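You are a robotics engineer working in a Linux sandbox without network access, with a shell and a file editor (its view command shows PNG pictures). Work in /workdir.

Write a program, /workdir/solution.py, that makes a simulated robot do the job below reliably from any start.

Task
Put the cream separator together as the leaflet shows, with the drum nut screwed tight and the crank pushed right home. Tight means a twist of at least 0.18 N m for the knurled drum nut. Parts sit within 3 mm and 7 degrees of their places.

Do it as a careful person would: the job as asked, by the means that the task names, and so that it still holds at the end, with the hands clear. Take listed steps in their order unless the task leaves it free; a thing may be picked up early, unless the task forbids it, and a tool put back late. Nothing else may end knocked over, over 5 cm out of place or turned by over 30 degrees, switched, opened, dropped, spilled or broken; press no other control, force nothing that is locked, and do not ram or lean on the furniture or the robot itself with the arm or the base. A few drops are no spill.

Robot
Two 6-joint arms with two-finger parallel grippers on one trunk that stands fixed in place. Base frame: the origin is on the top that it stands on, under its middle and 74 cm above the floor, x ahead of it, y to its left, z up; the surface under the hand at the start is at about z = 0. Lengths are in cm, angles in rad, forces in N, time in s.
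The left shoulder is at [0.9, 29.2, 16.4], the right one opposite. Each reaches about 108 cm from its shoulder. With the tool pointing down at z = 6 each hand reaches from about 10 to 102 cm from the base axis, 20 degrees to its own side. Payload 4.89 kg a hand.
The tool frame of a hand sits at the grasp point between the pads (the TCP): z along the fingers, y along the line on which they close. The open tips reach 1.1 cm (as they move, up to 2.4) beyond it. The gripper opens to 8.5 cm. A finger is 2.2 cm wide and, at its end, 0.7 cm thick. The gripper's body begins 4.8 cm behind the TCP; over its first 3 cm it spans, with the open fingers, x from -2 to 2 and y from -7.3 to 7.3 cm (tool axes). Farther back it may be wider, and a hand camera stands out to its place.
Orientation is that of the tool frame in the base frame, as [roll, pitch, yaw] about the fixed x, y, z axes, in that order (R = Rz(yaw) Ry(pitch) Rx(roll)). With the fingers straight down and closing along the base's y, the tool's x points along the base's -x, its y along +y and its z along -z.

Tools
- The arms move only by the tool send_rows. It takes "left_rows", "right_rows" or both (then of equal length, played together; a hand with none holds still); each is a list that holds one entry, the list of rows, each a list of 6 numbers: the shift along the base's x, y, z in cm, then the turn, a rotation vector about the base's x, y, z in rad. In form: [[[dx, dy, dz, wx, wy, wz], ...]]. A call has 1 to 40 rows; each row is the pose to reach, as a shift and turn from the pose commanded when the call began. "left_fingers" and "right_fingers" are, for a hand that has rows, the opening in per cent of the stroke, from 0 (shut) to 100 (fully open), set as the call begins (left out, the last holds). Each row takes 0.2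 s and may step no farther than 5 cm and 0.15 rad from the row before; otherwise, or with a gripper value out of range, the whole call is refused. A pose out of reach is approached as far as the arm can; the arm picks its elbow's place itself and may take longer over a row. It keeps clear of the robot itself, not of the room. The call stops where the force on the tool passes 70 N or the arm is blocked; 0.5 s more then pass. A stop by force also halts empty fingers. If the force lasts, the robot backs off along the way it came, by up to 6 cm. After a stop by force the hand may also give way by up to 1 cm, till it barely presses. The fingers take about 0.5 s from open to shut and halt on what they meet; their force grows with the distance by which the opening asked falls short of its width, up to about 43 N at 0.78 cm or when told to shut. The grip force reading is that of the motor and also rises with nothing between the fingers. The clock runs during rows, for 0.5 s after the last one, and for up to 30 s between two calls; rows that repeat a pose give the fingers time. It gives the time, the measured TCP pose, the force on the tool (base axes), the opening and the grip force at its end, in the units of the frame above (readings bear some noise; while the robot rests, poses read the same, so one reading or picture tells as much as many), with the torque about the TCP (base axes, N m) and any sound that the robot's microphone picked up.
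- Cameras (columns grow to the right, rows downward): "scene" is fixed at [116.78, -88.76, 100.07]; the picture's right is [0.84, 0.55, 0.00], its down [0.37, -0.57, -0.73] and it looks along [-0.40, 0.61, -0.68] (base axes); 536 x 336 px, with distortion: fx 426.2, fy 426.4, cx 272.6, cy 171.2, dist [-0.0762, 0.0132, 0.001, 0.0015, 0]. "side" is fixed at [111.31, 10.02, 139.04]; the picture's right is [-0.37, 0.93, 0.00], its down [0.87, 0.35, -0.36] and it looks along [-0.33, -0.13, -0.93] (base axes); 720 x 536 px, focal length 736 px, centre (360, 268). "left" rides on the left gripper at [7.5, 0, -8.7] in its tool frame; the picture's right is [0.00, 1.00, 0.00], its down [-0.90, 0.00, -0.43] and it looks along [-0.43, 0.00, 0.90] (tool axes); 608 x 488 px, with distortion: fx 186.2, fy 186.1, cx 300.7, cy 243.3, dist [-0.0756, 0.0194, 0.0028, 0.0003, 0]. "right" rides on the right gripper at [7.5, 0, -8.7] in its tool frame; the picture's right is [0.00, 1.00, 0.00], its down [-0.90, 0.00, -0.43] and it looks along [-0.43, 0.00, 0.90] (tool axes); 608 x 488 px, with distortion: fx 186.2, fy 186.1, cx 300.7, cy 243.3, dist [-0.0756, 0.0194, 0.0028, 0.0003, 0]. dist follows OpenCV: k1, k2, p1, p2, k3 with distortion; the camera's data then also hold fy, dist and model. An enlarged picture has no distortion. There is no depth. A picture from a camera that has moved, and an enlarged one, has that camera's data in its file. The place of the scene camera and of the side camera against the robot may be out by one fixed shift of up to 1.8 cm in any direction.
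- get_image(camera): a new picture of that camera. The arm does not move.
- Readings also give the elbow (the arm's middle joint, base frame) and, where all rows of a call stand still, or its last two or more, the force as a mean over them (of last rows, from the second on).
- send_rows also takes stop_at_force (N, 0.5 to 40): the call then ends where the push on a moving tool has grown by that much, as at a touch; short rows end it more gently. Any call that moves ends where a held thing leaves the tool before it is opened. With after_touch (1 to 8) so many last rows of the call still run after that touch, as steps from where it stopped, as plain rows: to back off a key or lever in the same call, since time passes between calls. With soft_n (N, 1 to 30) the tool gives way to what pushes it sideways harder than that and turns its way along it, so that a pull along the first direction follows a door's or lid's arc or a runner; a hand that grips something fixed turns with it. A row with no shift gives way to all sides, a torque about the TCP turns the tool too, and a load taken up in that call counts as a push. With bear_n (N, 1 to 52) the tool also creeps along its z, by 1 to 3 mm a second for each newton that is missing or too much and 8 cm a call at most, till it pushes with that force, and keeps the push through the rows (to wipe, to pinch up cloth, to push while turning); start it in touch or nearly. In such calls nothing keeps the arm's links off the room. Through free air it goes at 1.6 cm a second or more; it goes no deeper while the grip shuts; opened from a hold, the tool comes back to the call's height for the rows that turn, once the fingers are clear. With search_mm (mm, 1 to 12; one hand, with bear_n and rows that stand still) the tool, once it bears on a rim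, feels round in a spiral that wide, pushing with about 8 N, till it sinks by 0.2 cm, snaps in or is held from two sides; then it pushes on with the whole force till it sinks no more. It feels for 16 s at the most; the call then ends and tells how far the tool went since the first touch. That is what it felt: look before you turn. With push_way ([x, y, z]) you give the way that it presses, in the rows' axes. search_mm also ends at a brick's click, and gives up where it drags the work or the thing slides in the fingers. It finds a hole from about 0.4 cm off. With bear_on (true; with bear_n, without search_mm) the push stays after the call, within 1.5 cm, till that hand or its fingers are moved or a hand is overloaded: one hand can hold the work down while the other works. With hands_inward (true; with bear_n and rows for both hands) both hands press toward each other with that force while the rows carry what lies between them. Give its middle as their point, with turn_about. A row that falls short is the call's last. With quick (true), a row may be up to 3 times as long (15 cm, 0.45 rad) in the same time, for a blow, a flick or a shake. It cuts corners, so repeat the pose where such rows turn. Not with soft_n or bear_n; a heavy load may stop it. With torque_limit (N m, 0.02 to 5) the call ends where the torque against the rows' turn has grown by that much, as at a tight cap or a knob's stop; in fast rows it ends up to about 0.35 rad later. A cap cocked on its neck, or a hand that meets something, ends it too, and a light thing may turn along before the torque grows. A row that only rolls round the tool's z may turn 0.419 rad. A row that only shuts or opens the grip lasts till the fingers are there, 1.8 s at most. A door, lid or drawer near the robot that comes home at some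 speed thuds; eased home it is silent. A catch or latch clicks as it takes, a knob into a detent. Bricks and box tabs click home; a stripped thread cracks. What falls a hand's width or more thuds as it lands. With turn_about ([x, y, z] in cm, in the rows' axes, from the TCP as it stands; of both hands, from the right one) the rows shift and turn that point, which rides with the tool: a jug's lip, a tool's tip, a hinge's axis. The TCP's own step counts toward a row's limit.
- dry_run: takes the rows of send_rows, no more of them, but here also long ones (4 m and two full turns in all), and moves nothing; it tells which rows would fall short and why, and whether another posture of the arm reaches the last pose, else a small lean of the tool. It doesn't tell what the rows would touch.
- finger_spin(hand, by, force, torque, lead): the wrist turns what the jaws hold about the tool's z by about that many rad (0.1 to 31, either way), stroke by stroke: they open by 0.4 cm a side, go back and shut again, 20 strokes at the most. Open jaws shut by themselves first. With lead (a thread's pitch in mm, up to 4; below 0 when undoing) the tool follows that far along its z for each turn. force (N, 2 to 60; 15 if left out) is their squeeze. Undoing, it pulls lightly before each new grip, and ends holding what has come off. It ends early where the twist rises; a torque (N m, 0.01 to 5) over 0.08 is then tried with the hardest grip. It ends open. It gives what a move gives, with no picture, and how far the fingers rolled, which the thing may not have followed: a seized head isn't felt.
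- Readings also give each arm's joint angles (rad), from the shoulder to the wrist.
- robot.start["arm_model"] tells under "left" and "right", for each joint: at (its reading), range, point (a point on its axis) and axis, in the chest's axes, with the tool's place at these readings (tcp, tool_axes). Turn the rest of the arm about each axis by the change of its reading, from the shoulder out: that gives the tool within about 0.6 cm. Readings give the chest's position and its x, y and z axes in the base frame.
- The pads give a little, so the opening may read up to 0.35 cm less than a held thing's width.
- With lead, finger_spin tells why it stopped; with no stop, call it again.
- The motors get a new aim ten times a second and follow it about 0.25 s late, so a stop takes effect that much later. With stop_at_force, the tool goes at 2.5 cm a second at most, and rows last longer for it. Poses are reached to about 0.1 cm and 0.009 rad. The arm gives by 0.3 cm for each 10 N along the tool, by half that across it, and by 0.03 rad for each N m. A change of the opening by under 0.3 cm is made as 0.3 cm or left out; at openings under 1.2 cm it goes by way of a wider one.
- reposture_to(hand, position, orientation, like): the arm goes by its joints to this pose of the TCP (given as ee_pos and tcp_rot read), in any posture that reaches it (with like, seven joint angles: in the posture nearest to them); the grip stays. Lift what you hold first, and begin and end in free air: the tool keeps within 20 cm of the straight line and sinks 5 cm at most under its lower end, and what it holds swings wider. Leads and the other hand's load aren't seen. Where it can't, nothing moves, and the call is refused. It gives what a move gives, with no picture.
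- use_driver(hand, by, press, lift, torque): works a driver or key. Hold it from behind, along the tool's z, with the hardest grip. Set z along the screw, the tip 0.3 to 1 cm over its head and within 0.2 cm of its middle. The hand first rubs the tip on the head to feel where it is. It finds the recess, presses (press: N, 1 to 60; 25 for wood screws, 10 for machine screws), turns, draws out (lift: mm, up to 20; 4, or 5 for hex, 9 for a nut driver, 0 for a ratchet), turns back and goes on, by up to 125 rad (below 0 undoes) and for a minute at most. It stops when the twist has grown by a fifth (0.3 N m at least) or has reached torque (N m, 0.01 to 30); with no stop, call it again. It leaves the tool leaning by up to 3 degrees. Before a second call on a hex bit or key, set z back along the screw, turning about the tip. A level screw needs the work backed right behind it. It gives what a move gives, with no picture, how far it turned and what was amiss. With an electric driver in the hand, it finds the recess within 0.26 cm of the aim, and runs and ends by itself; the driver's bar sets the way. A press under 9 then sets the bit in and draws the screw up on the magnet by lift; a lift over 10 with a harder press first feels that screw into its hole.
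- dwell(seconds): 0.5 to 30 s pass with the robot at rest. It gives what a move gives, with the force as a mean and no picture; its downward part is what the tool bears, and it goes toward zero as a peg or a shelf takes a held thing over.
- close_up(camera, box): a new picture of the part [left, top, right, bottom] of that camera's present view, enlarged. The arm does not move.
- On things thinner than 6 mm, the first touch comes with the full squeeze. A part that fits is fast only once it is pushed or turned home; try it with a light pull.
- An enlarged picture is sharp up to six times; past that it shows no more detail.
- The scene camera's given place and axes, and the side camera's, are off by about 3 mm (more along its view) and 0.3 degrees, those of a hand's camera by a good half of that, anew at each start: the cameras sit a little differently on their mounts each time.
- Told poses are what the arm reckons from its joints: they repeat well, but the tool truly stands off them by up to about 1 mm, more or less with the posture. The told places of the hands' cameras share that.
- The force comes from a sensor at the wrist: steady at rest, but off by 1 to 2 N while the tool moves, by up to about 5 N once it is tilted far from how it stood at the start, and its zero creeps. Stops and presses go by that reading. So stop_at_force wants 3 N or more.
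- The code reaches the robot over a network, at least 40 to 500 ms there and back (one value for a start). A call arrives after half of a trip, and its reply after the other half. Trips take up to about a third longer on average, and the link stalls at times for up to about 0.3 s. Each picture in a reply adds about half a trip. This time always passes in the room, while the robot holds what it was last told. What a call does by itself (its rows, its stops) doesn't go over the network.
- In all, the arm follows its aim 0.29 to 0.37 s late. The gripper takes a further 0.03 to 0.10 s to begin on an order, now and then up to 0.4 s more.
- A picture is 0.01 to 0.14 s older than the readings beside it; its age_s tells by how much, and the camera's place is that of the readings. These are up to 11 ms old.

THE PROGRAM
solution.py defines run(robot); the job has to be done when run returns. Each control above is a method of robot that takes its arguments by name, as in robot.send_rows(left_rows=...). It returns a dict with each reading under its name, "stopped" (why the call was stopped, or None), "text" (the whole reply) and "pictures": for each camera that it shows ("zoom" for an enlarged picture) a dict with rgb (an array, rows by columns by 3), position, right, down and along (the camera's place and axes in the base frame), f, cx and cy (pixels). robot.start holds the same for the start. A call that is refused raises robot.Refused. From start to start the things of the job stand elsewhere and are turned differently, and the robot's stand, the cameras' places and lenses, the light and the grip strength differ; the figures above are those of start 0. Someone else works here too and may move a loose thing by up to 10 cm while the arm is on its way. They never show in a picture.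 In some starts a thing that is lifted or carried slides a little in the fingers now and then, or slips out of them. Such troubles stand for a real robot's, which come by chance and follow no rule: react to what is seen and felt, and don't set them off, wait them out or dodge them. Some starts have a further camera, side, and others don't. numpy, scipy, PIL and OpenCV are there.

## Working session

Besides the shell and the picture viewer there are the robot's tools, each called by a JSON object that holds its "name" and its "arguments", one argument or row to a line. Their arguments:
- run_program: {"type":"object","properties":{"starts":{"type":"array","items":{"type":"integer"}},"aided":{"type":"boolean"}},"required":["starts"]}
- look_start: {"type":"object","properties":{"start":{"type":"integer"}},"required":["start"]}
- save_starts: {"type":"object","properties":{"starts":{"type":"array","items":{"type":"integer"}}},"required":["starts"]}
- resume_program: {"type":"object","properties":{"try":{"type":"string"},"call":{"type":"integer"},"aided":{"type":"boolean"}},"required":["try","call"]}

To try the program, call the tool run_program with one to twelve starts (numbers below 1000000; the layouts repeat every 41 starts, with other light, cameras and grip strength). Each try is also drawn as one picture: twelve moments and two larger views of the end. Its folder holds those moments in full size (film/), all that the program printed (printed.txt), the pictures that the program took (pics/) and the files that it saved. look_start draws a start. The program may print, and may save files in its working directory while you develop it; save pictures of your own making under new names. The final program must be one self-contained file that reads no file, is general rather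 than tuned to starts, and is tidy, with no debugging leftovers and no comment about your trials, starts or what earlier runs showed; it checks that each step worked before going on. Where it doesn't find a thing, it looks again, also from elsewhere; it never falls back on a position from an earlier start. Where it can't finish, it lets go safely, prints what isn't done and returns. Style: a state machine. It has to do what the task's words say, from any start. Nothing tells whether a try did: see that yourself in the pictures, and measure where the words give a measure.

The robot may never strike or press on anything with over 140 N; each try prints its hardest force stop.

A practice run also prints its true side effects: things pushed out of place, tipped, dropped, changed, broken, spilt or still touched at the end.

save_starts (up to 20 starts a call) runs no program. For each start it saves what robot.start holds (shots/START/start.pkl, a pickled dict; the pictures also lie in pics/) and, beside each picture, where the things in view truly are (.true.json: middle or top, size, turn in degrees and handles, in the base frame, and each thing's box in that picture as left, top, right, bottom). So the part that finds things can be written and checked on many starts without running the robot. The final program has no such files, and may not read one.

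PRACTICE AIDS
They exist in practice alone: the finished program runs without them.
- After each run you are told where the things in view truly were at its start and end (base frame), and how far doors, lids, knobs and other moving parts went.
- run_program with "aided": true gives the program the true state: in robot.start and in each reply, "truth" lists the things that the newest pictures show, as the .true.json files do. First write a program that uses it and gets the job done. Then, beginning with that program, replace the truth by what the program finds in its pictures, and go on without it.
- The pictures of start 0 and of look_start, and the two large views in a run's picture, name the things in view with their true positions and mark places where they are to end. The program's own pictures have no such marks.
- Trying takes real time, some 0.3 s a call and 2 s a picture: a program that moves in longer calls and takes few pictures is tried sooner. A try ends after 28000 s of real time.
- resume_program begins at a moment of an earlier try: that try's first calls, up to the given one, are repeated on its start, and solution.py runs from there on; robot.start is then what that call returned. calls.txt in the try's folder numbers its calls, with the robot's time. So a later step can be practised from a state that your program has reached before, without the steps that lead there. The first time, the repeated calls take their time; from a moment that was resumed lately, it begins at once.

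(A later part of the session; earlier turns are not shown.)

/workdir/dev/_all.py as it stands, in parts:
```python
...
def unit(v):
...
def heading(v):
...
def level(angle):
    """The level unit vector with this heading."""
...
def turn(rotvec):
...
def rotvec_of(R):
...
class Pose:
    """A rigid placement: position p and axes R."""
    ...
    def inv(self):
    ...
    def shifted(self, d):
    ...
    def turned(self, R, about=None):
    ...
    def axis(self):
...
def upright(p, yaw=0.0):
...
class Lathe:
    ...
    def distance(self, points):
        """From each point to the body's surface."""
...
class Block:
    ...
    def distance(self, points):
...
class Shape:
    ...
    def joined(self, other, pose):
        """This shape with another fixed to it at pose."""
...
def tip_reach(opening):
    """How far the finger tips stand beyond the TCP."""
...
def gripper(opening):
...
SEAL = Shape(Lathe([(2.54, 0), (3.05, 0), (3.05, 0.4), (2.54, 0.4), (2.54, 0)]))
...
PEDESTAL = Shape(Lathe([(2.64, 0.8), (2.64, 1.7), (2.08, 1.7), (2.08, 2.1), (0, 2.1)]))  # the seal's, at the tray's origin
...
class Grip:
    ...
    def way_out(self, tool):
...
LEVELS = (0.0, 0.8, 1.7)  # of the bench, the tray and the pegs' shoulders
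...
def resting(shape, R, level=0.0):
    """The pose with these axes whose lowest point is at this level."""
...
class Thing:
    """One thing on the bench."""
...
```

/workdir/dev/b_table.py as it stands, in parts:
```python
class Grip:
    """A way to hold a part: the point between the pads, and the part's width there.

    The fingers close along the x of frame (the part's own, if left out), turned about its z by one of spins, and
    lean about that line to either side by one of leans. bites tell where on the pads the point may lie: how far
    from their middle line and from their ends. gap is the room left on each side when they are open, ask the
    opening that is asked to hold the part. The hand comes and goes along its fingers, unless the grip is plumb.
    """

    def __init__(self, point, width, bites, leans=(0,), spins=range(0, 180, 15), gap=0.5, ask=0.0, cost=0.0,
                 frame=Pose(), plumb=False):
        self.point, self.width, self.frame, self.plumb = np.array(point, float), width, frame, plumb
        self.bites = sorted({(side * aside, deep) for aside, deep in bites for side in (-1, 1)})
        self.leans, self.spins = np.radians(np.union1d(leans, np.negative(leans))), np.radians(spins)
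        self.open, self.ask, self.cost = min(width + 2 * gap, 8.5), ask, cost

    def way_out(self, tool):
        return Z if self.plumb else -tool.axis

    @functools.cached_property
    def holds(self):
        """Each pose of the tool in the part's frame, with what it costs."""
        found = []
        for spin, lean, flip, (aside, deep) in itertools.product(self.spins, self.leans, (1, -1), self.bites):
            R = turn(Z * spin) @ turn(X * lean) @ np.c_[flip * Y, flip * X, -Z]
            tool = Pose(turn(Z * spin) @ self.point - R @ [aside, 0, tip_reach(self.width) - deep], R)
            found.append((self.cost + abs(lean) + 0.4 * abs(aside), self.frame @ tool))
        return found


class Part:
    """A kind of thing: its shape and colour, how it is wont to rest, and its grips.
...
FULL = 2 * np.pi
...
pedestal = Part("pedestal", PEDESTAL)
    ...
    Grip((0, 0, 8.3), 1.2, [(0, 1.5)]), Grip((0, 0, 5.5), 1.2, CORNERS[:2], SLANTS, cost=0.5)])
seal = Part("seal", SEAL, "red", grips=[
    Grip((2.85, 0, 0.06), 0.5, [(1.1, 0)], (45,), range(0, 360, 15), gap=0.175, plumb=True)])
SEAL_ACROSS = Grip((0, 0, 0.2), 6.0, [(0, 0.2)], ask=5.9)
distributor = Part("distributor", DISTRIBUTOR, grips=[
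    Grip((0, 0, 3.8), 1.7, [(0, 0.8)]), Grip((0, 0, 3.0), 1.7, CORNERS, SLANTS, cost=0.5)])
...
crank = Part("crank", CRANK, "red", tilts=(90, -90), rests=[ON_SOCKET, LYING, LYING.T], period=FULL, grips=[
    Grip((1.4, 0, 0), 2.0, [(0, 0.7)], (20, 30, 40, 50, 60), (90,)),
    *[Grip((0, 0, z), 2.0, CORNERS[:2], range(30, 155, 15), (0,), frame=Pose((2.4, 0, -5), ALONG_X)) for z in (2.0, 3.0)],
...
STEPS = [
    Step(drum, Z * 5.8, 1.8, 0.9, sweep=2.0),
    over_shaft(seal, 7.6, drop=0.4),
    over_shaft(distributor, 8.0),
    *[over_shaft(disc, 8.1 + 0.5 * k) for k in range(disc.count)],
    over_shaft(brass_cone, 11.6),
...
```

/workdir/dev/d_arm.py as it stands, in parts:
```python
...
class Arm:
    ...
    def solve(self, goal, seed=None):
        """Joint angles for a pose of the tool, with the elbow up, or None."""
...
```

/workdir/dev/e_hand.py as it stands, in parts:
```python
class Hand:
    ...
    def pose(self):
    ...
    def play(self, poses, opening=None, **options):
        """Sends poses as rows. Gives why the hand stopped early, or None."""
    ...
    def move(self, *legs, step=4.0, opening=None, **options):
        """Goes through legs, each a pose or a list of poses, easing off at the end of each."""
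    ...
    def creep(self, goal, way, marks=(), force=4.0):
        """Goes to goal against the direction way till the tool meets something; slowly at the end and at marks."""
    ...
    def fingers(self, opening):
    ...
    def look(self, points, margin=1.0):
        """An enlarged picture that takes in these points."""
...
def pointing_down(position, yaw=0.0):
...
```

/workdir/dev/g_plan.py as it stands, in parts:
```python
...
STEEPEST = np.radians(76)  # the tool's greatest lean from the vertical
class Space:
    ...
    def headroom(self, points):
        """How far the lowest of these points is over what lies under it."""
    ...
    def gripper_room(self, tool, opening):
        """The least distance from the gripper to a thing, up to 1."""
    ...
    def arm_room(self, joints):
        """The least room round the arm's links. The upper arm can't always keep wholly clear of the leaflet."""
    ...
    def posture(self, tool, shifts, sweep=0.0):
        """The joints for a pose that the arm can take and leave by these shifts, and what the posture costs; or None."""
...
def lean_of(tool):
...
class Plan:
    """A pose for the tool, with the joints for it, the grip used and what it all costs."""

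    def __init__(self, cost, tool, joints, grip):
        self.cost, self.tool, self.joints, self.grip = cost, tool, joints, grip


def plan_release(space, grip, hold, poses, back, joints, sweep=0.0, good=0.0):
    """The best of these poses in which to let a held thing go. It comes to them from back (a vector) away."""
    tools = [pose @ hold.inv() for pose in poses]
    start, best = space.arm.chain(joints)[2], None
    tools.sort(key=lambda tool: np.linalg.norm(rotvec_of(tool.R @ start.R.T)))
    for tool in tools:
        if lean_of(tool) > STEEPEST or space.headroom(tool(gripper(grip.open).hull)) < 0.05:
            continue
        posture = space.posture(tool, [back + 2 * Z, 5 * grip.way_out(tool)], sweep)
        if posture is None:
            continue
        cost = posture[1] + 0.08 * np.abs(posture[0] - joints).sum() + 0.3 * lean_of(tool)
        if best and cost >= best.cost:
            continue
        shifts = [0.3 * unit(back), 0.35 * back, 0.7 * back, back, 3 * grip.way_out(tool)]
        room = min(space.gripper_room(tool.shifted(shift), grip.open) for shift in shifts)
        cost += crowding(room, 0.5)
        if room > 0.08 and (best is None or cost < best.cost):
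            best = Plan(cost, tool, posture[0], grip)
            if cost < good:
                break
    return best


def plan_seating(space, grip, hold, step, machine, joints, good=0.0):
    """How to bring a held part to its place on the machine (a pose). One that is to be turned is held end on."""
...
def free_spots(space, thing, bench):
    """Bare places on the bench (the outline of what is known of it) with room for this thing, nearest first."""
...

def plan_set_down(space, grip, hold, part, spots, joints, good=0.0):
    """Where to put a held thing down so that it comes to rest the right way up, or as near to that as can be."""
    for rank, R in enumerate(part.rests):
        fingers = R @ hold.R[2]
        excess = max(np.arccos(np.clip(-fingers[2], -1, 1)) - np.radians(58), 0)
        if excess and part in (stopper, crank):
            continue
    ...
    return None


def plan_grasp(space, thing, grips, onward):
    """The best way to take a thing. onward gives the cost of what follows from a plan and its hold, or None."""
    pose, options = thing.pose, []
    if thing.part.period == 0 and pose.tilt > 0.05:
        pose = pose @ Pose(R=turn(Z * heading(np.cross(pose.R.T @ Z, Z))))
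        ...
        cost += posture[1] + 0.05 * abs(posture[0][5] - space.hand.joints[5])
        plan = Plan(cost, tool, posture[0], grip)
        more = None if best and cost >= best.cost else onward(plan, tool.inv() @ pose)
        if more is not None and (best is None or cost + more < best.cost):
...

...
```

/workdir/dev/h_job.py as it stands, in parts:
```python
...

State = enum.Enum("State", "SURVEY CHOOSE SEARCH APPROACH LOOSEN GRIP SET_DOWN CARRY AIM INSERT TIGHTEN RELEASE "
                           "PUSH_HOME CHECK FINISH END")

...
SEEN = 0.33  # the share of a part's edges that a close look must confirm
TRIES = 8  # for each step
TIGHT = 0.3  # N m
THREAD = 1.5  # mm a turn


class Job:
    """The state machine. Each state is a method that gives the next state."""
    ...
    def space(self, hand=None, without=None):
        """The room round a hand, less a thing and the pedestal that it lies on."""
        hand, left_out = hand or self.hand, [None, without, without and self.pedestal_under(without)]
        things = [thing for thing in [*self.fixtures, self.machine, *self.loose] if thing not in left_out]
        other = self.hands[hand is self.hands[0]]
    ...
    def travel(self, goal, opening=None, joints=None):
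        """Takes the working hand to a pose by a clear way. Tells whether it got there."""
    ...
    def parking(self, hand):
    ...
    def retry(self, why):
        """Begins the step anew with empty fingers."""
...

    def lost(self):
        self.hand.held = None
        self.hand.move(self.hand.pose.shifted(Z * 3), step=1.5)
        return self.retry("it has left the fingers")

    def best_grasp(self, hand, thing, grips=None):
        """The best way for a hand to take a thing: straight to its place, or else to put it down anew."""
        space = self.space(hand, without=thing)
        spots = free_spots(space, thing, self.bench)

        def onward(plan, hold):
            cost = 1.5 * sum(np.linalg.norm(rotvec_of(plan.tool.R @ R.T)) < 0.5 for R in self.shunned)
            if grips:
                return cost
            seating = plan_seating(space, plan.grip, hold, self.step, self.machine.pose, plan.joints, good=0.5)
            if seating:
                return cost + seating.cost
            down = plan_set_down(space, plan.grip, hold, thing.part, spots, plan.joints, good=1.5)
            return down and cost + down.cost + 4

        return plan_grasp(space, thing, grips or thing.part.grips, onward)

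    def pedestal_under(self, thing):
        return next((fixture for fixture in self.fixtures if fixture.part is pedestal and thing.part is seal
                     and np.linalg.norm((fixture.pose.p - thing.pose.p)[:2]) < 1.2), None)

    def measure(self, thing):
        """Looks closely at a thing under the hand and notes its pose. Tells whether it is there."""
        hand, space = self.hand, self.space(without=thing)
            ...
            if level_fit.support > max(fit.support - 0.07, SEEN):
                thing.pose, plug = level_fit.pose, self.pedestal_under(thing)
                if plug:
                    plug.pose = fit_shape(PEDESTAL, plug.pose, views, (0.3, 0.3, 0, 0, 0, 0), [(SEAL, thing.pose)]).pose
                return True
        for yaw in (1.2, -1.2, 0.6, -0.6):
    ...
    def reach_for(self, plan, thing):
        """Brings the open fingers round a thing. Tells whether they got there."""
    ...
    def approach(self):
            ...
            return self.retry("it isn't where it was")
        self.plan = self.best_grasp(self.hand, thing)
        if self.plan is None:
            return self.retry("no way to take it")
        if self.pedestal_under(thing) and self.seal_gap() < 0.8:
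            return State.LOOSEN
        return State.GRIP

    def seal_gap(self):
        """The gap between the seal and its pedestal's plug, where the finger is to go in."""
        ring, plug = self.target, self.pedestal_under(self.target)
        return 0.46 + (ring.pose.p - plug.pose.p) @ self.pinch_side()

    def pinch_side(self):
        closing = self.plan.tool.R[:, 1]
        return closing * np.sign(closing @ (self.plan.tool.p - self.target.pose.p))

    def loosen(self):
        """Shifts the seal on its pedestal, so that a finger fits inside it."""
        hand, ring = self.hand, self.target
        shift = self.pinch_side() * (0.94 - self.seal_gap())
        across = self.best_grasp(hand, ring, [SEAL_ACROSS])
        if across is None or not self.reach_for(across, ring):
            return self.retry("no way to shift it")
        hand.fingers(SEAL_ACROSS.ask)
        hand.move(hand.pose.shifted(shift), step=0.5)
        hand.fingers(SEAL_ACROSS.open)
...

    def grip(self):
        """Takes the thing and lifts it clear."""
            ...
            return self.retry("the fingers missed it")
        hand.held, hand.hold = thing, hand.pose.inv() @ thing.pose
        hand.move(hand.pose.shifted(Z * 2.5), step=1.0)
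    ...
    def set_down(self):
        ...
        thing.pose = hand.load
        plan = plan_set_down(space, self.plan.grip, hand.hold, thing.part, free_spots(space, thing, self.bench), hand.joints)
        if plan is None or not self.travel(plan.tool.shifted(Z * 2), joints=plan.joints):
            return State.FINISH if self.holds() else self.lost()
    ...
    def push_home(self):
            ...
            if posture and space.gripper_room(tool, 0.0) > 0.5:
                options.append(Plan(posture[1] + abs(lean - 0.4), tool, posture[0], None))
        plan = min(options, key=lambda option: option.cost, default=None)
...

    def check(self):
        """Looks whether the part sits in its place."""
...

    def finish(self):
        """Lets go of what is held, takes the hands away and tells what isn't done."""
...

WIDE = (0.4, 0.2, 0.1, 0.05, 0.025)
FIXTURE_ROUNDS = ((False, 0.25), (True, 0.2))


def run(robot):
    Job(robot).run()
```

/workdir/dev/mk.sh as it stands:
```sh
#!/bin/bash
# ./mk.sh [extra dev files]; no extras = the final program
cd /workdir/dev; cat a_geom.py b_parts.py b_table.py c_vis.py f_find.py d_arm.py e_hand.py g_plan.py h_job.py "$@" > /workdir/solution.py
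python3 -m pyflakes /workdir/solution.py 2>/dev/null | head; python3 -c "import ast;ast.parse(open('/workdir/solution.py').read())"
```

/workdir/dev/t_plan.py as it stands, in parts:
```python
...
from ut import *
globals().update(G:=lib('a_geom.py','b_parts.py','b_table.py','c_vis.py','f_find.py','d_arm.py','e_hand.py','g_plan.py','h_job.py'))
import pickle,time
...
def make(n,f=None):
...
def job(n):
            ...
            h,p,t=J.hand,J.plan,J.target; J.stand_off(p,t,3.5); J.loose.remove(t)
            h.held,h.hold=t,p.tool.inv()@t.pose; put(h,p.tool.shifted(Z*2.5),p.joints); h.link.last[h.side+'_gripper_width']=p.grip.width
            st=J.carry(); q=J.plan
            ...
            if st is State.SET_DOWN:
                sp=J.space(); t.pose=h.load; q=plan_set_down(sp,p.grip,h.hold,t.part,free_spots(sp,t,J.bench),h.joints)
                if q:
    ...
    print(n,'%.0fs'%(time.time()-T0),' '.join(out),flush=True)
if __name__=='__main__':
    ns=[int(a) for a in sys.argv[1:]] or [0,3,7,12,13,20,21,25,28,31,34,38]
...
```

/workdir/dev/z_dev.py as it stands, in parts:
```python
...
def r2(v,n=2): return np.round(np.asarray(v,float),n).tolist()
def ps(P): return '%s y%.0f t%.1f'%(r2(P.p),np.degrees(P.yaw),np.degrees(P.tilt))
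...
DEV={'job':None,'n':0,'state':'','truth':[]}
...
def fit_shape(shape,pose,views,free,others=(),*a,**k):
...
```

```bash
cd /workdir/dev; cat > e18.py <<'EOF'

def tr(name):
    T=[t for t in DEV['truth'] if t['name']==name]
    return [(t['centre'],t['tilt']) for t in T]
def run(robot):
    J=Job(robot); DEV['job']=J; R,L=J.hands; DEV['truth']=robot.start['truth']
    C=np.array(tr('drum seal')[0][0])*[1,1,0]
    J.hand=L; L.move(J.parking(L)); J.hand=h=R
    def st(tag):
        v=h.look([C+Z*2],4); print(tag,r2(h.pose.p-C),'w',h.opening,'F',r2(h.force,1),[(r2(np.array(c)-C),t) for c,t in tr('drum seal')]); return v
    out=level(np.pi/2*(1+2*(int(C[0]*10)%2)))
    def at(r,z): return pointing_down(C+out*(r+.7)+Z*(z+tip_reach(0)),0)
    h.move(pointing_down([*C[:2],25]),at(2.7,3.5),opening=0)
    h.creep(at(2.7,2.0),Z,force=3); st('touch')
    h.play([at(2.7+.4*k/6,2.0-.7*k/6) for k in range(1,7)]+[at(3.1,1.3)],stop_at_force=4); st('tipped')
    h.move(at(3.1,4),step=1); st('off')
    h.move(pointing_down(C+Z*7.5+X*.5),opening=8.5); v=st('view')
    P=Pose(C+out*.3+Z*1.65,turn(np.cross(Z,out)*.28)); f=fit_shape(SEAL,P,[v],(.3,.3,.2,.1,.1,.1),blurs=WIDE); ring=f.pose
    print('ring',ps(ring),r2(ring.axis))
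    hi=-unit(ring.axis*[1,1,0]); side=unit(hi-ring.axis*(hi@ring.axis))
    pt=ring.p+side*2.8+ring.axis*.06; print('pt',r2(pt-C))
    w=1.3
    best=None
    for s in (1,-1):
        along=unit(-Z+s*np.cross(Z,hi)); Rr=np.c_[np.cross(hi,along),hi,along]
        if Rr[2,0]<0: Rr=Rr@np.diag([-1,-1,1])
        G=Pose(pt-Rr@np.array([-1.1,0,tip_reach(.5)]),Rr); j=h.arm.solve(G)
        if j is not None and (best is None or along[0]>best.axis[0]): best=G
    G=best
    h.move(h.pose.shifted(Z*5),G.shifted(Z*8),G.shifted(Z*1.5),opening=w); h.creep(G,Z); st('down')
    h.fingers(0); st('shut')
    h.move(G.shifted(Z*1),step=.5); st('up1')
    h.move(G.shifted(Z*6),step=1); v=st('up6')
    f=fit_shape(SEAL,upright(pt+Z*6-hi*2.8),[v],(.3,.3,.3,.2,.2,.2),blurs=WIDE); print('hold',r2(f.pose.p-(pt+Z*6-hi*2.8)),ps(f.pose))
EOF
./mk.sh z_dev.py e18.py
```

```text
(no output)
```

{"name": "run_program", "arguments": {
  "starts": [0,3],
  "aided": true
}}

```text
start 0: the program ran to its end; ended at 31 s after 19 calls; force stops 0; side effects: none; picture: runs/026_start0/film.png
truly, at the start (base frame, cm): separator stand middle [50.5, 7.9, 5.2], turned -86.0 degrees; drum bottom middle [29.4, -34.7, 4.9], turned 5.0 degrees; drum seal middle [39.4, -30.2, 1.9], turned 90.0 degrees; milk distributor middle [39.4, -21.8, 3.1], turned 90.0 degrees; cone disc middle [69.4, -41.7, 1.3], turned -25.0 degrees; cone disc middle [64.6, -30.2, 2.5], turned 90.0 degrees; cone disc middle [64.6, -21.8, 2.5], turned 90.0 degrees; cone disc middle [63.3, -3.6, 0.8], turned 178.0 degrees; cone disc middle [60.8, -42.4, 1.6], turned 70.0 degrees; cone disc middle [56.2, -30.2, 2.5], turned 90.0 degrees; cone disc middle [56.2, -21.8, 2.5], turned 90.0 degrees; brass cone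 middle [66.8, 5.6, 1.1], turned 143.0 degrees; drum hood middle [39.4, -13.4, 4.0], turned 90.0 degrees; milk float middle [47.5, -27.5, 1.8], turned -82.0 degrees; milk stopper middle [47.8, -21.8, 4.6], turned 90.0 degrees; separator crank middle [47.9, -13.5, 1.8], turned 90.0 degrees
truly, at the end (base frame, cm): separator stand middle [50.5, 7.9, 5.2], turned -86.0 degrees; drum bottom middle [29.4, -34.7, 4.9], turned 5.0 degrees; drum seal middle [39.2, -30.0, 1.9], turned 87.0 degrees; milk distributor middle [39.4, -21.8, 3.1], turned 90.0 degrees; cone disc middle [69.4, -41.7, 1.3], turned -26.0 degrees; cone disc middle [64.6, -30.2, 2.5], turned 90.0 degrees; cone disc middle [64.6, -21.8, 2.5], turned 90.0 degrees; cone disc middle [63.3, -3.6, 0.8], turned 178.0 degrees; cone disc middle [60.8, -42.4, 1.6], turned 70.0 degrees; cone disc middle [56.2, -30.2, 2.5], turned 90.0 degrees; cone disc middle [56.2, -21.8, 2.5], turned 90.0 degrees; brass cone middle [66.8, 5.6, 1.1], turned 143.0 degrees; drum hood middle [39.4, -13.4, 4.0], turned 90.0 degrees; milk float middle [47.5, -27.5, 1.8], turned -82.0 degrees; milk stopper middle [47.8, -21.8, 4.6], turned 90.0 degrees; separator crank middle [47.9, -13.5, 1.8], turned 90.0 degrees
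    c2  {right_fingers: 0.0} -> [39.32, -26.83, 5.91] w0.00 F[-0.2, -0.5, 0.1] T[0.06, -0.02, 0.01]  
    c3  {stop_at_force: 3.0} -> [39.46, -26.77, 4.42] w0.00 F[-0.2, 0.6, 1.2] T[0.01, 0.0, 0.0]  
touch [0.06, 3.43, 4.42] w 0.0 F [-0.2, 0.6, 1.2] [([0.0, 0.0, 2.3], 8)]
    c5  {stop_at_force: 4.0} -> [39.41, -26.4, 3.67] w0.00 F[0.1, -0.3, 0.4] T[0.03, 0.03, 0.01]  
tipped [0.01, 3.8, 3.67] w 0.0 F [0.1, -0.3, 0.4] [([-0.2, 0.2, 1.9], 17)]
off [-0.03, 3.8, 6.37] w 0.0 F [-0.2, -0.2, -0.4] [([-0.2, 0.2, 1.9], 17)]
    c9  {right_fingers: 100.0} -> [39.88, -30.3, 7.52] w8.47 F[-0.2, 0.4, 0.2] T[-0.08, -0.01, 0.01]  
view [0.48, -0.1, 7.52] w 8.47 F [-0.2, 0.4, 0.2] [([-0.2, 0.2, 1.9], 17)]
      fit seal s0.70 n222 d[-0.11, -0.09, -0.04] -> [39.29, -29.99, 1.61] y0 t16.7 err [0.05, 0.05, -0.1] t17 #0
ring [39.29, -29.99, 1.61] y0 t16.7 [-0.2, 0.21, 0.96]
pt [1.75, -1.7, 2.47]
    c11  {right_fingers: 15.29} -> [41.84, -31.2, 6.49] w1.33 F[0.1, 0.7, -1.9] T[-0.15, 0.14, 0.07]  
    c12  {stop_at_force: 4.0} -> [41.84, -31.24, 6.13] w1.33 F[0.1, 0.7, -2.1] T[-0.18, 0.15, 0.08]  
down [2.44, -1.04, 6.13] w 1.33 F [0.1, 0.7, -2.1] [([-0.2, 0.2, 1.9], 17)]
    c14  {right_fingers: 0.0} -> [41.86, -31.23, 6.15] w0.00 F[0.0, 0.8, -1.9] T[-0.19, 0.17, 0.08]  
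shut [2.46, -1.03, 6.15] w 0.0 F [0.0, 0.8, -1.9] [([-0.2, 0.2, 1.9], 17)]
up1 [2.37, -1.11, 6.0] w 0.0 F [-0.1, 0.1, 1.5] [([-0.2, 0.2, 1.9], 17)]
up6 [2.36, -1.03, 10.89] w 0.0 F [0.0, 0.5, -2.6] [([-0.2, 0.2, 1.9], 17)]
      fit seal s0.14 n74 d[0.46, 0.64, -0.19] -> [39.65, -29.26, 8.28] y-4 t29.3 err [0.38, 0.68, 6.55] t17 #1
hold [0.46, 0.64, -0.19] [39.65, -29.26, 8.28] y-4 t29.3

start 3: the program ran to its end; ended at 31 s after 19 calls; force stops 0; side effects: none; picture: runs/026_start3/film.png
truly, at the start (base frame, cm): separator stand middle [52.4, 9.5, 5.2], turned 25.0 degrees; drum bottom middle [36.1, -38.6, 5.7], turned 91.0 degrees; drum seal middle [35.9, -30.3, 1.9], turned 91.0 degrees; milk distributor middle [27.0, -32.8, 2.3], turned 176.0 degrees; cone disc middle [63.0, -42.2, 1.6], turned -164.0 degrees; cone disc middle [61.1, -29.6, 2.5], turned 91.0 degrees; cone disc middle [60.9, -21.2, 2.5], turned 91.0 degrees; cone disc middle [60.7, -12.8, 2.5], turned 91.0 degrees; cone disc middle [52.9, -43.8, 1.3], turned 42.0 degrees; cone disc middle [52.7, -29.8, 2.5], turned 91.0 degrees; cone disc middle [52.5, -21.4, 2.5], turned 91.0 degrees; brass cone middle [52.3, -9.3, 1.9], turned 86.0 degrees; drum hood middle [35.4, 4.0, 3.2], turned -95.0 degrees; milk float middle [43.6, -32.1, 1.8], turned 179.0 degrees; milk stopper middle [44.1, -21.6, 4.6], turned 91.0 degrees; separator crank middle [44.0, -13.3, 1.8], turned 91.0 degrees
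truly, at the end (base frame, cm): separator stand middle [52.4, 9.5, 5.2], turned 25.0 degrees; drum bottom middle [36.1, -38.3, 5.7], turned 91.0 degrees; drum seal middle [35.9, -30.3, 1.9], turned 94.0 degrees; milk distributor middle [27.0, -32.8, 2.3], turned 176.0 degrees; cone disc middle [63.0, -42.2, 1.6], turned -164.0 degrees; cone disc middle [61.2, -29.5, 2.5], turned 91.0 degrees; cone disc middle [61.0, -21.1, 2.5], turned 91.0 degrees; cone disc middle [60.8, -12.7, 2.5], turned 91.0 degrees; cone disc middle [52.9, -43.8, 1.3], turned 42.0 degrees; cone disc middle [52.8, -29.7, 2.5], turned 91.0 degrees; cone disc middle [52.6, -21.3, 2.5], turned 91.0 degrees; brass cone middle [52.4, -9.2, 1.9], turned 86.0 degrees; drum hood middle [35.4, 4.0, 3.2], turned -95.0 degrees; milk float middle [43.6, -31.8, 1.8], turned 179.0 degrees; milk stopper middle [44.5, -21.6, 4.6], turned 93.0 degrees; separator crank middle [44.1, -13.1, 1.8], turned 91.0 degrees
    c2  {right_fingers: 0.0} -> [35.89, -33.7, 5.88] w0.00 F[0.2, 0.8, 0.0] T[-0.1, 0.02, 0.01]  
    c3  {stop_at_force: 3.0} -> [35.92, -33.71, 4.43] w0.00 F[-0.1, 0.1, 0.7] T[-0.02, -0.01, 0.0]  
touch [0.02, -3.41, 4.43] w 0.0 F [-0.1, 0.1, 0.7] [([0.0, 0.1, 1.9], 0)]
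    c5  {stop_at_force: 4.0} -> [35.83, -34.12, 3.7] w0.00 F[0.2, 0.3, 0.4] T[-0.03, 0.04, 0.0]  
tipped [-0.07, -3.82, 3.7] w 0.0 F [0.2, 0.3, 0.4] [([0.0, -0.2, 1.9], 17)]
off [0.05, -3.8, 6.34] w 0.0 F [-0.1, 0.6, 0.5] [([0.0, -0.2, 1.9], 17)]
    c9  {right_fingers: 100.0} -> [36.39, -30.25, 7.55] w8.47 F[-0.1, 0.0, -0.3] T[0.01, -0.02, -0.02]  
view [0.49, 0.05, 7.55] w 8.47 F [-0.1, 0.0, -0.3] [([0.0, -0.2, 1.9], 17)]
      fit seal s0.74 n222 d[0.03, 0.49, -0.01] -> [35.93, -30.11, 1.64] y-1 t17.0 err [0.02, 0.33, -0.07] t17 #0
ring [35.93, -30.11, 1.64] y-1 t17.0 [-0.06, -0.29, 0.96]
pt [0.56, 2.79, 2.51]
    c11  {right_fingers: 15.29} -> [37.34, -27.72, 6.43] w1.29 F[1.8, 1.5, -0.2] T[-0.15, 0.24, 0.23]  
    c12  {stop_at_force: 4.0} -> [37.41, -27.69, 4.98] w1.29 F[1.3, 2.1, 0.2] T[-0.21, 0.16, 0.28]  
down [1.51, 2.61, 4.98] w 1.29 F [1.3, 2.1, 0.2] [([0.0, -0.2, 1.9], 15)]
    c14  {right_fingers: 0.0} -> [37.41, -27.69, 5.01] w0.00 F[1.6, 1.9, 0.1] T[-0.24, 0.23, 0.31]  
shut [1.51, 2.61, 5.01] w 0.0 F [1.6, 1.9, 0.1] [([0.0, 0.0, 1.9], 0)]
up1 [1.52, 2.62, 6.0] w 0.0 F [2.0, 2.1, -0.4] [([0.0, 0.0, 1.9], 0)]
up6 [1.41, 2.61, 10.97] w 0.0 F [2.0, 2.3, -0.3] [([0.0, 0.0, 1.9], 0)]
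      fit seal s0.14 n80 d[0.53, 0.11, -0.28] -> [36.43, -30.13, 8.23] y0 t8.2 err [0.52, 0.19, 6.53] t0 #1
hold [0.53, 0.11, -0.28] [36.43, -30.13, 8.23] y0 t8.2
```

```bash
cd /workdir/dev; python3 - <<'EOF'
import re
def sub(f,a,b,n=1):
    s=open(f).read(); assert s.count(a)>=1,(f,a); open(f,'w').write(s.replace(a,b) if n==0 else s.replace(a,b,n))
# ---- table
sub('b_table.py','''seal = Part("seal", SEAL, "red", grips=[
    Grip((2.85, 0, 0.06), 0.5, [(1.1, 0)], (45,), range(0, 360, 15), gap=0.175, plumb=True)])
SEAL_ACROSS = Grip((0, 0, 0.2), 6.0, [(0, 0.2)], ask=5.9)
''','''WALL = dict(point=(2.82, 0, 0.06), width=0.5, bites=[(1.1, 0)], leans=(45,), gap=0.4, plumb=True)
seal = Part("seal", SEAL, "red", grips=[Grip(**WALL, spins=range(0, 360, 15))])
RAISED_WALL = [Grip(**WALL, spins=(0,)), Grip(**WALL, spins=(-15, 15), cost=0.5)]
ON_RIM = [Grip((3.42, 0, 0.5), 0, [(0, 0)], spins=(0,), gap=0), Grip((0, 3.82, 0.5), 0, [(0, 0)], spins=(-90,), gap=0)]
''')
sub('b_table.py','''    Grip((1.4, 0, 0), 2.0, [(0, 0.7)], (20, 30, 40, 50, 60), (90,)),''','''    Grip((0, -1.4, 0), 2.0, [(0, 0.7)], (20, 30, 40, 50, 60), (90,)),''')
sub('b_table.py','''    """A way to hold a part: the point between the pads, and the part's width there.

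    The fingers close along the x of frame (the part's own, if left out), turned about its z by one of spins, and
    lean about that line to either side by one of leans.''','''    """A way to hold a part: the point between the pads, and the part's width there.

    The fingers close along the x of frame (the part's own, if left out). They and the point are turned about its z
    by one of spins, and lean about the closing line to either side by one of leans.''')
# ---- plan
s=open('g_plan.py').read()
a=s.index('def plan_set_down'); b=s.index('def plan_grasp')
s=s[:a]+'''def set_downs(space, grip, hold, part, spots, joints, good=0.0):
    """Ways to put a held thing down so that it comes to rest the right way up, or as near to that as can be."""
    for rank, R in enumerate(part.rests):
        fingers = R @ hold.R[2]
        excess = max(np.arccos(np.clip(-fingers[2], -1, 1)) - np.radians(58), 0)
        if excess and part in (stopper, crank):
            continue
        R = turn(unit(np.cross(fingers, -Z)) * excess) @ R
        for spot in spots:
            poses = [resting(part.shape, turn(Z * yaw) @ R, 0.15) for yaw in np.arange(12) * FULL / 12]
            poses = [pose.shifted(spot - pose(part.shape.middle) * [1, 1, 0]) for pose in poses]
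            while plan := plan_release(space, grip, hold, poses, 3 * Z, joints, good=good):
                plan.cost += 3 * excess + 12 * bool(rank)
                yield plan
                poses = [pose for pose in poses if (pose @ hold.inv()).R[:, 1] @ plan.tool.R[:, 1] < 0.3]


'''+s[b:]
s=s.replace('''def plan_grasp(space, thing, grips, onward):
    """The best way to take a thing. onward gives the cost of what follows from a plan and its hold, or None."""
    pose, options = thing.pose, []
    if thing.part.period == 0 and pose.tilt > 0.05:''','''def plan_grasp(space, thing, grips, onward=lambda plan: 0.0):
    """The best way to take a thing. onward gives the cost of what follows from a plan, or None."""
    pose, options = thing.pose, []
    if thing.part.period == 0 and pose.tilt > 0.05:''')
s=s.replace('''        plan = Plan(cost, tool, posture[0], grip)
        more = None if best and cost >= best.cost else onward(plan, tool.inv() @ pose)''','''        plan = Plan(cost, tool, posture[0], grip, tool.inv() @ pose)
        more = None if best and cost >= best.cost else onward(plan)''')
s=s.replace('''    """A pose for the tool, with the joints for it, the grip used and what it all costs."""

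    def __init__(self, cost, tool, joints, grip):
        self.cost, self.tool, self.joints, self.grip = cost, tool, joints, grip''','''    """A pose for the tool and what it costs, with the joints for it, the grip and the thing's pose in the tool."""

    def __init__(self, cost, tool, joints, grip=None, hold=None):
        self.cost, self.tool, self.joints, self.grip, self.hold = cost, tool, joints, grip, hold''')
s=s.replace("best = Plan(cost, tool, posture[0], grip)","best = Plan(cost, tool, posture[0], grip, hold)")
open('g_plan.py','w').write(s)
# ---- job
s=open('h_job.py').read()
s=s.replace('APPROACH LOOSEN GRIP','APPROACH TIP GRIP').replace('"PUSH_HOME CHECK FINISH END"','"PUSH_HOME CHECK INSPECT FINISH END"')
s=s.replace('''THREAD = 1.5  # mm a turn
''','''THREAD = 1.5  # mm a turn
WIDE = (0.4, 0.2, 0.1, 0.05, 0.025)  # blurs for a fit from a rough guess
FIXTURE_ROUNDS = ((False, 0.25), (True, 0.2))
''').replace('''WIDE = (0.4, 0.2, 0.1, 0.05, 0.025)
FIXTURE_ROUNDS = ((False, 0.25), (True, 0.2))


def run''','def run')
s=s.replace('''        """The room round a hand, less a thing and the pedestal that it lies on."""
        hand, left_out = hand or self.hand, [None, without, without and self.pedestal_under(without)]
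        things = [thing for thing in [*self.fixtures, self.machine, *self.loose] if thing not in left_out]''','''        """The room round a hand, with one thing left out."""
        hand = hand or self.hand
        things = [thing for thing in [*self.fixtures, self.machine, *self.loose] if thing not in (None, without)]''')
a=s.index('    def lost(self)'); b=s.index('    def measure(self')
s=s[:a]+'''    def lost(self):
        print(f"{self.step.part.name}: it has left the fingers")
        self.hand.held = None
        self.hand.move(self.hand.pose.shifted(Z * 3), step=1.5)
        return State.INSPECT

    def best_grasp(self, hand, thing, direct=False):
        """The best way for a hand to take a thing: straight to its place, or else to put it down anew."""
        space, grips = self.space(hand, without=thing), thing.part.grips
        spots = [] if direct else free_spots(space, thing, self.bench)
        if self.on_pedestal(thing):
            thing, grips = Thing(seal, raised(thing.pose)), RAISED_WALL if thing.pose.tilt > TIPPED else grips

        def onward(plan):
            cost = 1.5 * sum(np.linalg.norm(rotvec_of(plan.tool.R @ R.T)) < 0.5 for R in self.shunned)
            seating = plan_seating(space, plan.grip, plan.hold, self.step, self.machine.pose, plan.joints, good=0.5)
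            if seating:
                return cost + seating.cost
            down = next(set_downs(space, plan.grip, plan.hold, thing.part, spots, plan.joints, good=1.5), None)
            return down and cost + down.cost + 4

        return plan_grasp(space, thing, grips, onward)

    def on_pedestal(self, thing):
        return thing.part is seal and any(fixture.part is pedestal and np.linalg.norm(thing.middle - fixture.middle) < 1.6
                                          for fixture in self.fixtures)

'''+s[b:]
s=s.replace('''                thing.pose, plug = level_fit.pose, self.pedestal_under(thing)
                if plug:
                    plug.pose = fit_shape(PEDESTAL, plug.pose, views, (0.3, 0.3, 0, 0, 0, 0), [(SEAL, thing.pose)]).pose
                return True''','''                thing.pose = level_fit.pose
                return True''')
a=s.index('        self.plan = self.best_grasp(self.hand, thing)\n'); b=s.index('    def grip(self)')
s=s[:a]+'''        self.plan = self.best_grasp(self.hand, thing)
        if self.on_pedestal(thing) and (self.plan is None or thing.pose.tilt < TIPPED):
            return State.TIP
        return State.GRIP if self.plan else self.retry("no way to take it")

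    def tip(self):
        """Presses the seal's rim off its pedestal, so that the far side rises and a finger fits inside it."""
        hand, ring = self.hand, self.target
        ring.pose = upright(np.r_[ring.pose.p[:2], LEVELS[2]])
        pinch = self.best_grasp(hand, ring)
        if pinch is None:
            return self.retry("no way to take it")
        high = pinch.tool(Z * tip_reach(0.5) + X * 1.1 * np.sign(-pinch.tool.R[2, 0])) - ring.pose.p
        ring.pose = upright(ring.pose.p, heading(-high))
        press, out = plan_grasp(self.space(without=ring), ring, ON_RIM), ring.pose.R[:, 0]
        if press is None or not self.reach_for(press, ring):
            self.shunned.append(pinch.tool.R)
            return self.retry("no way to tip it")
        hand.play([press.tool.shifted((0.4 * out - 0.9 * Z) * share) for share in np.arange(1, 9) / 8], stop_at_force=4.0)
        hand.move(hand.pose.shifted(Z * 3), step=1.5)
        ring.pose = ring.pose.shifted(0.2 * out).turned(turn(np.cross(Z, out) * 0.28))
        self.plan, self.tries = pinch, self.tries + 1
        return State.APPROACH if self.tries < TRIES else State.FINISH

'''+s[b:]
s=s.replace("hand.held, hand.hold = thing, hand.pose.inv() @ thing.pose","hand.held, hand.hold = thing, hand.pose.inv() @ plan.tool @ plan.hold")
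s=s.replace('''        plan = plan_set_down(space, self.plan.grip, hand.hold, thing.part, free_spots(space, thing, self.bench), hand.joints)
        if plan is None or''','''        plans = list(itertools.islice(set_downs(space, self.plan.grip, hand.hold, thing.part,
                                                free_spots(space, thing, self.bench), hand.joints), 8))
        plan = next((plan for plan in plans if thing.part.period and any(
            self.best_grasp(taker, Thing(thing.part, plan.tool @ hand.hold), direct=True) for taker in self.hands)),
            plans[0] if plans else None)
        if plan is None or''')
s=s.replace("options.append(Plan(posture[1] + abs(lean - 0.4), tool, posture[0], None))","options.append(Plan(posture[1] + abs(lean - 0.4), tool, posture[0]))")
a=s.index('    def check(self)'); b=s.index('    def finish(self)')
s=s[:a]+'''    def sits(self, views):
        """Whether the pictures show the part in its place, rather than what it would hide there."""
        step, machine = self.step, self.machine
        free = np.r_[0.08 + 0.15 * step.way, 0.02, 0.02, 0.03 * bool(step.part.period)]
        seat = machine.pose @ step.seat
        fit = fit_shape(step.part.shape, seat, views, free, [(machine.shape, machine.pose)], frame=machine.pose.R)
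        bare, covered = (fit_shape(machine.shape, machine.pose, views, np.zeros(6), others, (0.06,))
                         for others in ([], [(step.part.shape, fit.pose)]))
        hidden = (bare.support * bare.count - covered.support * covered.count) / max(bare.count - covered.count, 30)
        return (fit.support > max(SEEN * 0.8, hidden) and np.linalg.norm(fit.pose.p - seat.p) < 0.28
                and np.linalg.norm(rotvec_of(fit.pose.R @ seat.R.T)) < 0.1)

    def next_step(self):
        self.machine.shape = self.machine.shape.joined(self.step.part.shape, self.step.seat)
        self.done, self.tries, self.misses, self.shunned = self.done + 1, 0, 0, []
        return State.CHOOSE if self.done < len(STEPS) else State.FINISH

    def check(self):
        """Looks whether the part that was just let go sits in its place."""
        view = self.hand.look((self.machine.pose @ self.step.seat)(self.step.part.shape.hull), 1.2)
        return self.next_step() if self.sits([view]) else State.INSPECT

    def inspect(self):
        """Looks from several sides whether the part is on the machine, in its place or out of it."""
        step, machine, views = self.step, self.machine, []
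        seat = machine.pose @ step.seat
        outline = np.vstack([seat.shifted(self.way * out)(step.part.shape.hull) for out in (0, step.travel)])
        over = np.r_[seat.p[:2], max(machine.top, outline[:, 2].max()) + 4]
        for yaw in (0, 1.6, -1.6):
            if self.travel(pointing_down(over, yaw), 8.5):
                views.append(self.hand.look(outline, 1.5))
        if self.sits(views):
            return self.next_step()
        others = [(machine.shape, machine.pose)]
        fits = [fit_shape(step.part.shape, seat.shifted(self.way * out), views, (0.3, 0.3, 0.3, 0.1, 0.1, 0.05), others)
                for out in np.arange(0.3, step.travel, 0.6)]
        fit = max(fits, key=lambda fit: fit.support * ((fit.pose.p - seat.p) @ self.way > -0.2))
        if fit.support > SEEN * 1.2 and (fit.pose.p - seat.p) @ self.way > -0.2:
            self.loose.append(Thing(step.part, fit.pose, fit.support))
        return self.retry("it doesn't sit in its place")

'''+s[b:]
s=s.replace('''class Job:''','''TIPPED = 0.15  # rad, of the seal on its pedestal


def raised(ring):
    """The level pose that a seal takes as its highest point is pinched, once it is tipped on its pedestal."""
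    if ring.tilt < TIPPED:
        return upright(ring.p + 0.75 * Z)
    high = level(heading(-ring.axis))
    return upright(ring.p + 2.82 * (unit(high - ring.axis * (high @ ring.axis)) - high), heading(high))


class Job:''').replace('''FIXTURE_ROUNDS = ((False, 0.25), (True, 0.2))


TIPPED''','''FIXTURE_ROUNDS = ((False, 0.25), (True, 0.2))
TIPPED''')
open('h_job.py','w').write(s)
# ---- offline test
s=open('t_plan.py').read()
s=s.replace("h.held,h.hold=t,p.tool.inv()@t.pose;","h.held,h.hold=t,p.hold;")
s=s.replace("q=plan_set_down(sp,p.grip,h.hold,t.part,free_spots(sp,t,J.bench),h.joints)","""qs=list(itertools.islice(set_downs(sp,p.grip,h.hold,t.part,free_spots(sp,t,J.bench),h.joints),8)); q=next((q for q in qs if t.part.period and any(J.best_grasp(k,Thing(t.part,q.tool@h.hold),direct=True) for k in J.hands)),qs[0] if qs else None); s+='#%d'%(qs.index(q) if q else -1)""")
open('t_plan.py','w').write(s)
EOF
time python3 t_plan.py
```

```text
0 51s seal:r3.9/45>45(10s) crank:r17.8/1>DOWN#00/t90 crank:l7.2/60>DOWN#034/t73 crank:r2.2/13>60
3 112s seal:r3.9/45>45(11s) distrib:r1.9/30>30(7s) float c:l1.3/30>30 float:r1.0/0>0(3s) crank:r17.6/3>DOWN#00/t90 crank:r17.6/0>DOWN#00/t90 crank:r17.6/0>DOWN#00/t90 crank:r17.6/0>DOWN#00/t90(20s)
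7 106s seal:r3.9/45>45(15s) float:r1.0/0>0(4s) stopper:r4.3/47>45(3s) crank:r17.8/1>DOWN#00/t90 crank:r17.6/0>DOWN#00/t90 crank:r17.6/0>DOWN#00/t90 crank:r17.6/0>DOWN#00/t90(18s)
12 101s seal:r3.9/45>45(12s) float:r1.0/0>0(3s) stopper:r4.6/58>30 crank:r18.2/2>DOWN#00/t90 crank:r17.6/0>DOWN#00/t90 crank:r17.6/0>DOWN#00/t90 crank:r17.6/0>DOWN#00/t90(20s)
13 87s seal:r3.9/45>45(10s) float:r1.0/0>0(3s) tank:l1.5/0>0 crank:r18.5/1>DOWN#00/t90 crank:r17.7/15>DOWN#015/t90 crank:r17.7/15>DOWN#015/t90 crank:r17.7/15>DOWN#015/t90(14s)
20 50s drum bo:r10.8/19>DOWN#058/t37 drum bo:r0.8/0>0 seal:r3.8/45>45(12s) float:r0.9/0>0(4s) stopper:r3.5/29>55 crank:r18.5/15>DOWN#015/t90 crank:l7.8/60>DOWN#034/t73 crank:r1.9/53>20
25 60s seal:r3.9/45>45(13s) float:r1.0/0>0(4s) stopper:l8.8/10>DOWN#05/t90 stopper:l6.0/5>DOWN#05/t90 stopper:l2.4/35>55 crank:r18.9/0>DOWN#00/t90NOROUTE crank:l6.3/45>DOWN#048/t73 crank:l1.7/43>30
21 95s drum bo:r11.4/3>DOWN#058/t52 drum bo:r0.9/0>0 seal:r3.9/45>45(9s) float:r0.9/0>0(3s) crank:r18.6/15>DOWN#015/t90 crank:r18.2/15>DOWN#015/t90 crank:r18.2/15>DOWN#015/t90 crank:r18.2/15>DOWN#015/t90(17s)
28 56s drum bo:r7.0/16>DOWN#055/t0 drum bo:r1.9/0>0(3s) seal:r3.9/45>45(10s) tank:l1.8/0>0 stopper:l3.0/31>55(4s) crank:r17.7/1>DOWN#00/t90 crank:r7.3/60>DOWN#034/t73 crank:r1.6/33>40
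31 70s drum bo:r5.9/5>DOWN#045/t0 drum bo:r0.8/0>0 seal:r3.9/45>45(11s) stopper:r9.3/23>DOWN#120/t90 stopper:r2.4/45>45 crank:r17.6/1>DOWN#00/t90 crank:r6.8/45>DOWN#048/t73 crank:r5.7/34>DOWN#134/t73 crank:r5.3/13>DOWN#013/t73(4s)
38 45s seal:r3.9/45>45(8s) stopper:r2.4/34>55 crank:r18.4/1>DOWN#00/t90 crank:r6.2/45>DOWN#248/t73 crank:l2.7/13>60
34 95s seal:r4.0/45>45(10s) float:r1.0/0>0(3s) stopper:r6.8/4>DOWN#05/t90 stopper:l2.4/35>55 crank:r18.3/1>DOWN#00/t90 crank:r17.8/0>DOWN#00/t90 crank:r17.6/0>DOWN#00/t90 crank:r17.6/0>DOWN#00/t90(16s)
real	7m55.641s
user	15m5.957s
sys	0m0.311s
```

```bash
cd /workdir/dev; cat > t_why.py <<'EOF'
from t_plan import *
import collections
def why(J,thing,hand,grips=None):
    sp=J.space(hand,thing); pose=thing.pose; C=collections.defaultdict(collections.Counter)
    if thing.part.period == 0 and pose.tilt > 0.05: pose = pose @ Pose(R=turn(Z * heading(np.cross(pose.R.T @ Z, Z))))
    spots=free_spots(sp,thing,J.bench)
    for gi,grip in enumerate(grips or thing.part.grips):
        for cost,local in grip.holds:
            tool=pose@local
            if not(lean_of(tool) < STEEPEST - 0.25 and abs(tool.R[2, 1]) < 0.45): continue
            c=C[gi,int(round(np.degrees(lean_of(tool))/15)*15),int(round(np.degrees(heading(tool.axis))/45)*45) if lean_of(tool)>.2 else 0]; out=grip.way_out(tool)
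            if min(sp.headroom(tool(gripper(w).hull)) for w in (grip.open, grip.width)) < 0.04: c['floor']+=1; continue
            if min(gripper(grip.open).distance(tool.shifted(out*d), thing.points).min() for d in (0, 1, 2.5)) < 0.03: c['own']+=1; continue
            if min(sp.gripper_room(tool.shifted(s),grip.open) for s in (0*out,2*out,4*out,2.5*Z))<.12: c['room']+=1; continue
            p=sp.posture(tool,[6*Z,6*out])
            if p is None: j=hand.arm.solve(tool); c['ik' if j is None else 'arm%.0f'%sp.arm_room(j)]+=1; continue
            hold=tool.inv()@pose
            if plan_seating(sp,grip,hold,J.step,J.machine.pose,p[0],good=9): c['SEAT']+=1; continue
            d=next(set_downs(sp,grip,hold,thing.part,spots,p[0],good=9),None); c['none' if d is None else 'down%d'%(d.cost>11)]+=1
    print(' ',thing.part.name,np.round(thing.middle),'x',np.round(thing.pose.R[:,0],1),'z',np.round(thing.pose.axis,1),hand.side)
    for k in sorted(C): print('    ',k,dict(C[k]))
def at(n,part,f=None):
    J=make(n,f); k=[s.part for s in STEPS].index(part); J.done=k
    for s in STEPS[:k]:
        J.machine.shape=J.machine.shape.joined(s.part.shape,s.seat); J.loose.remove([t for t in J.loose if t.part is s.part][0])
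    print(n,'stand',np.round(J.machine.pose.p),np.round(np.degrees(J.machine.pose.yaw)),'leaflet',np.round([t.pose.p for t in J.fixtures if t.part is leaflet][0]))
    return J
if __name__=='__main__':
    for a in sys.argv[1:]:
        n,p=a.split(':'); J=at(int(n),G[p])
        for h in J.hands[:1]: why(J,[t for t in J.loose if t.part is G[p]][0],h)
EOF
python3 t_why.py 3:crank
```

```text
3 stand [50.  9.  0.] 25.0 leaflet [27. -0.  0.]
  crank [ 44. -13.   2.] x [-0.   1.  -0.1] z [1. 0. 0.] right
     (1, 0, 0) {'down1': 6}
     (1, 15, -90) {'down1': 4, 'floor': 2}
     (1, 15, 90) {'down1': 6}
     (1, 30, -90) {'arm0': 1, 'floor': 4, 'room': 1}
     (1, 30, 90) {'floor': 4, 'down1': 2}
     (1, 45, -90) {'arm-1': 1, 'floor': 4, 'room': 1}
     (1, 45, 90) {'floor': 4, 'down1': 2}
     (1, 60, 90) {'floor': 5, 'own': 1}
     (2, 0, 0) {'down1': 6}
     (2, 15, -90) {'down1': 2, 'floor': 4}
     (2, 15, 90) {'down1': 4, 'floor': 2}
     (2, 30, -90) {'arm-0': 1, 'floor': 4, 'room': 1}
     (2, 30, 90) {'floor': 4, 'down1': 2}
     (2, 45, -90) {'room': 2, 'floor': 4}
     (2, 45, 90) {'floor': 4, 'down1': 2}
     (2, 60, 90) {'floor': 5, 'none': 1}
     (3, 0, 0) {'down1': 6}
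     (3, 15, -180) {'down1': 6}
     (3, 15, 0) {'down1': 6}
     (3, 30, -180) {'down1': 2, 'floor': 4}
     (3, 30, 0) {'floor': 4, 'down1': 2}
     (3, 45, -180) {'down1': 1, 'floor': 4, 'room': 1}
     (3, 45, 0) {'floor': 4, 'arm-1': 2}
```

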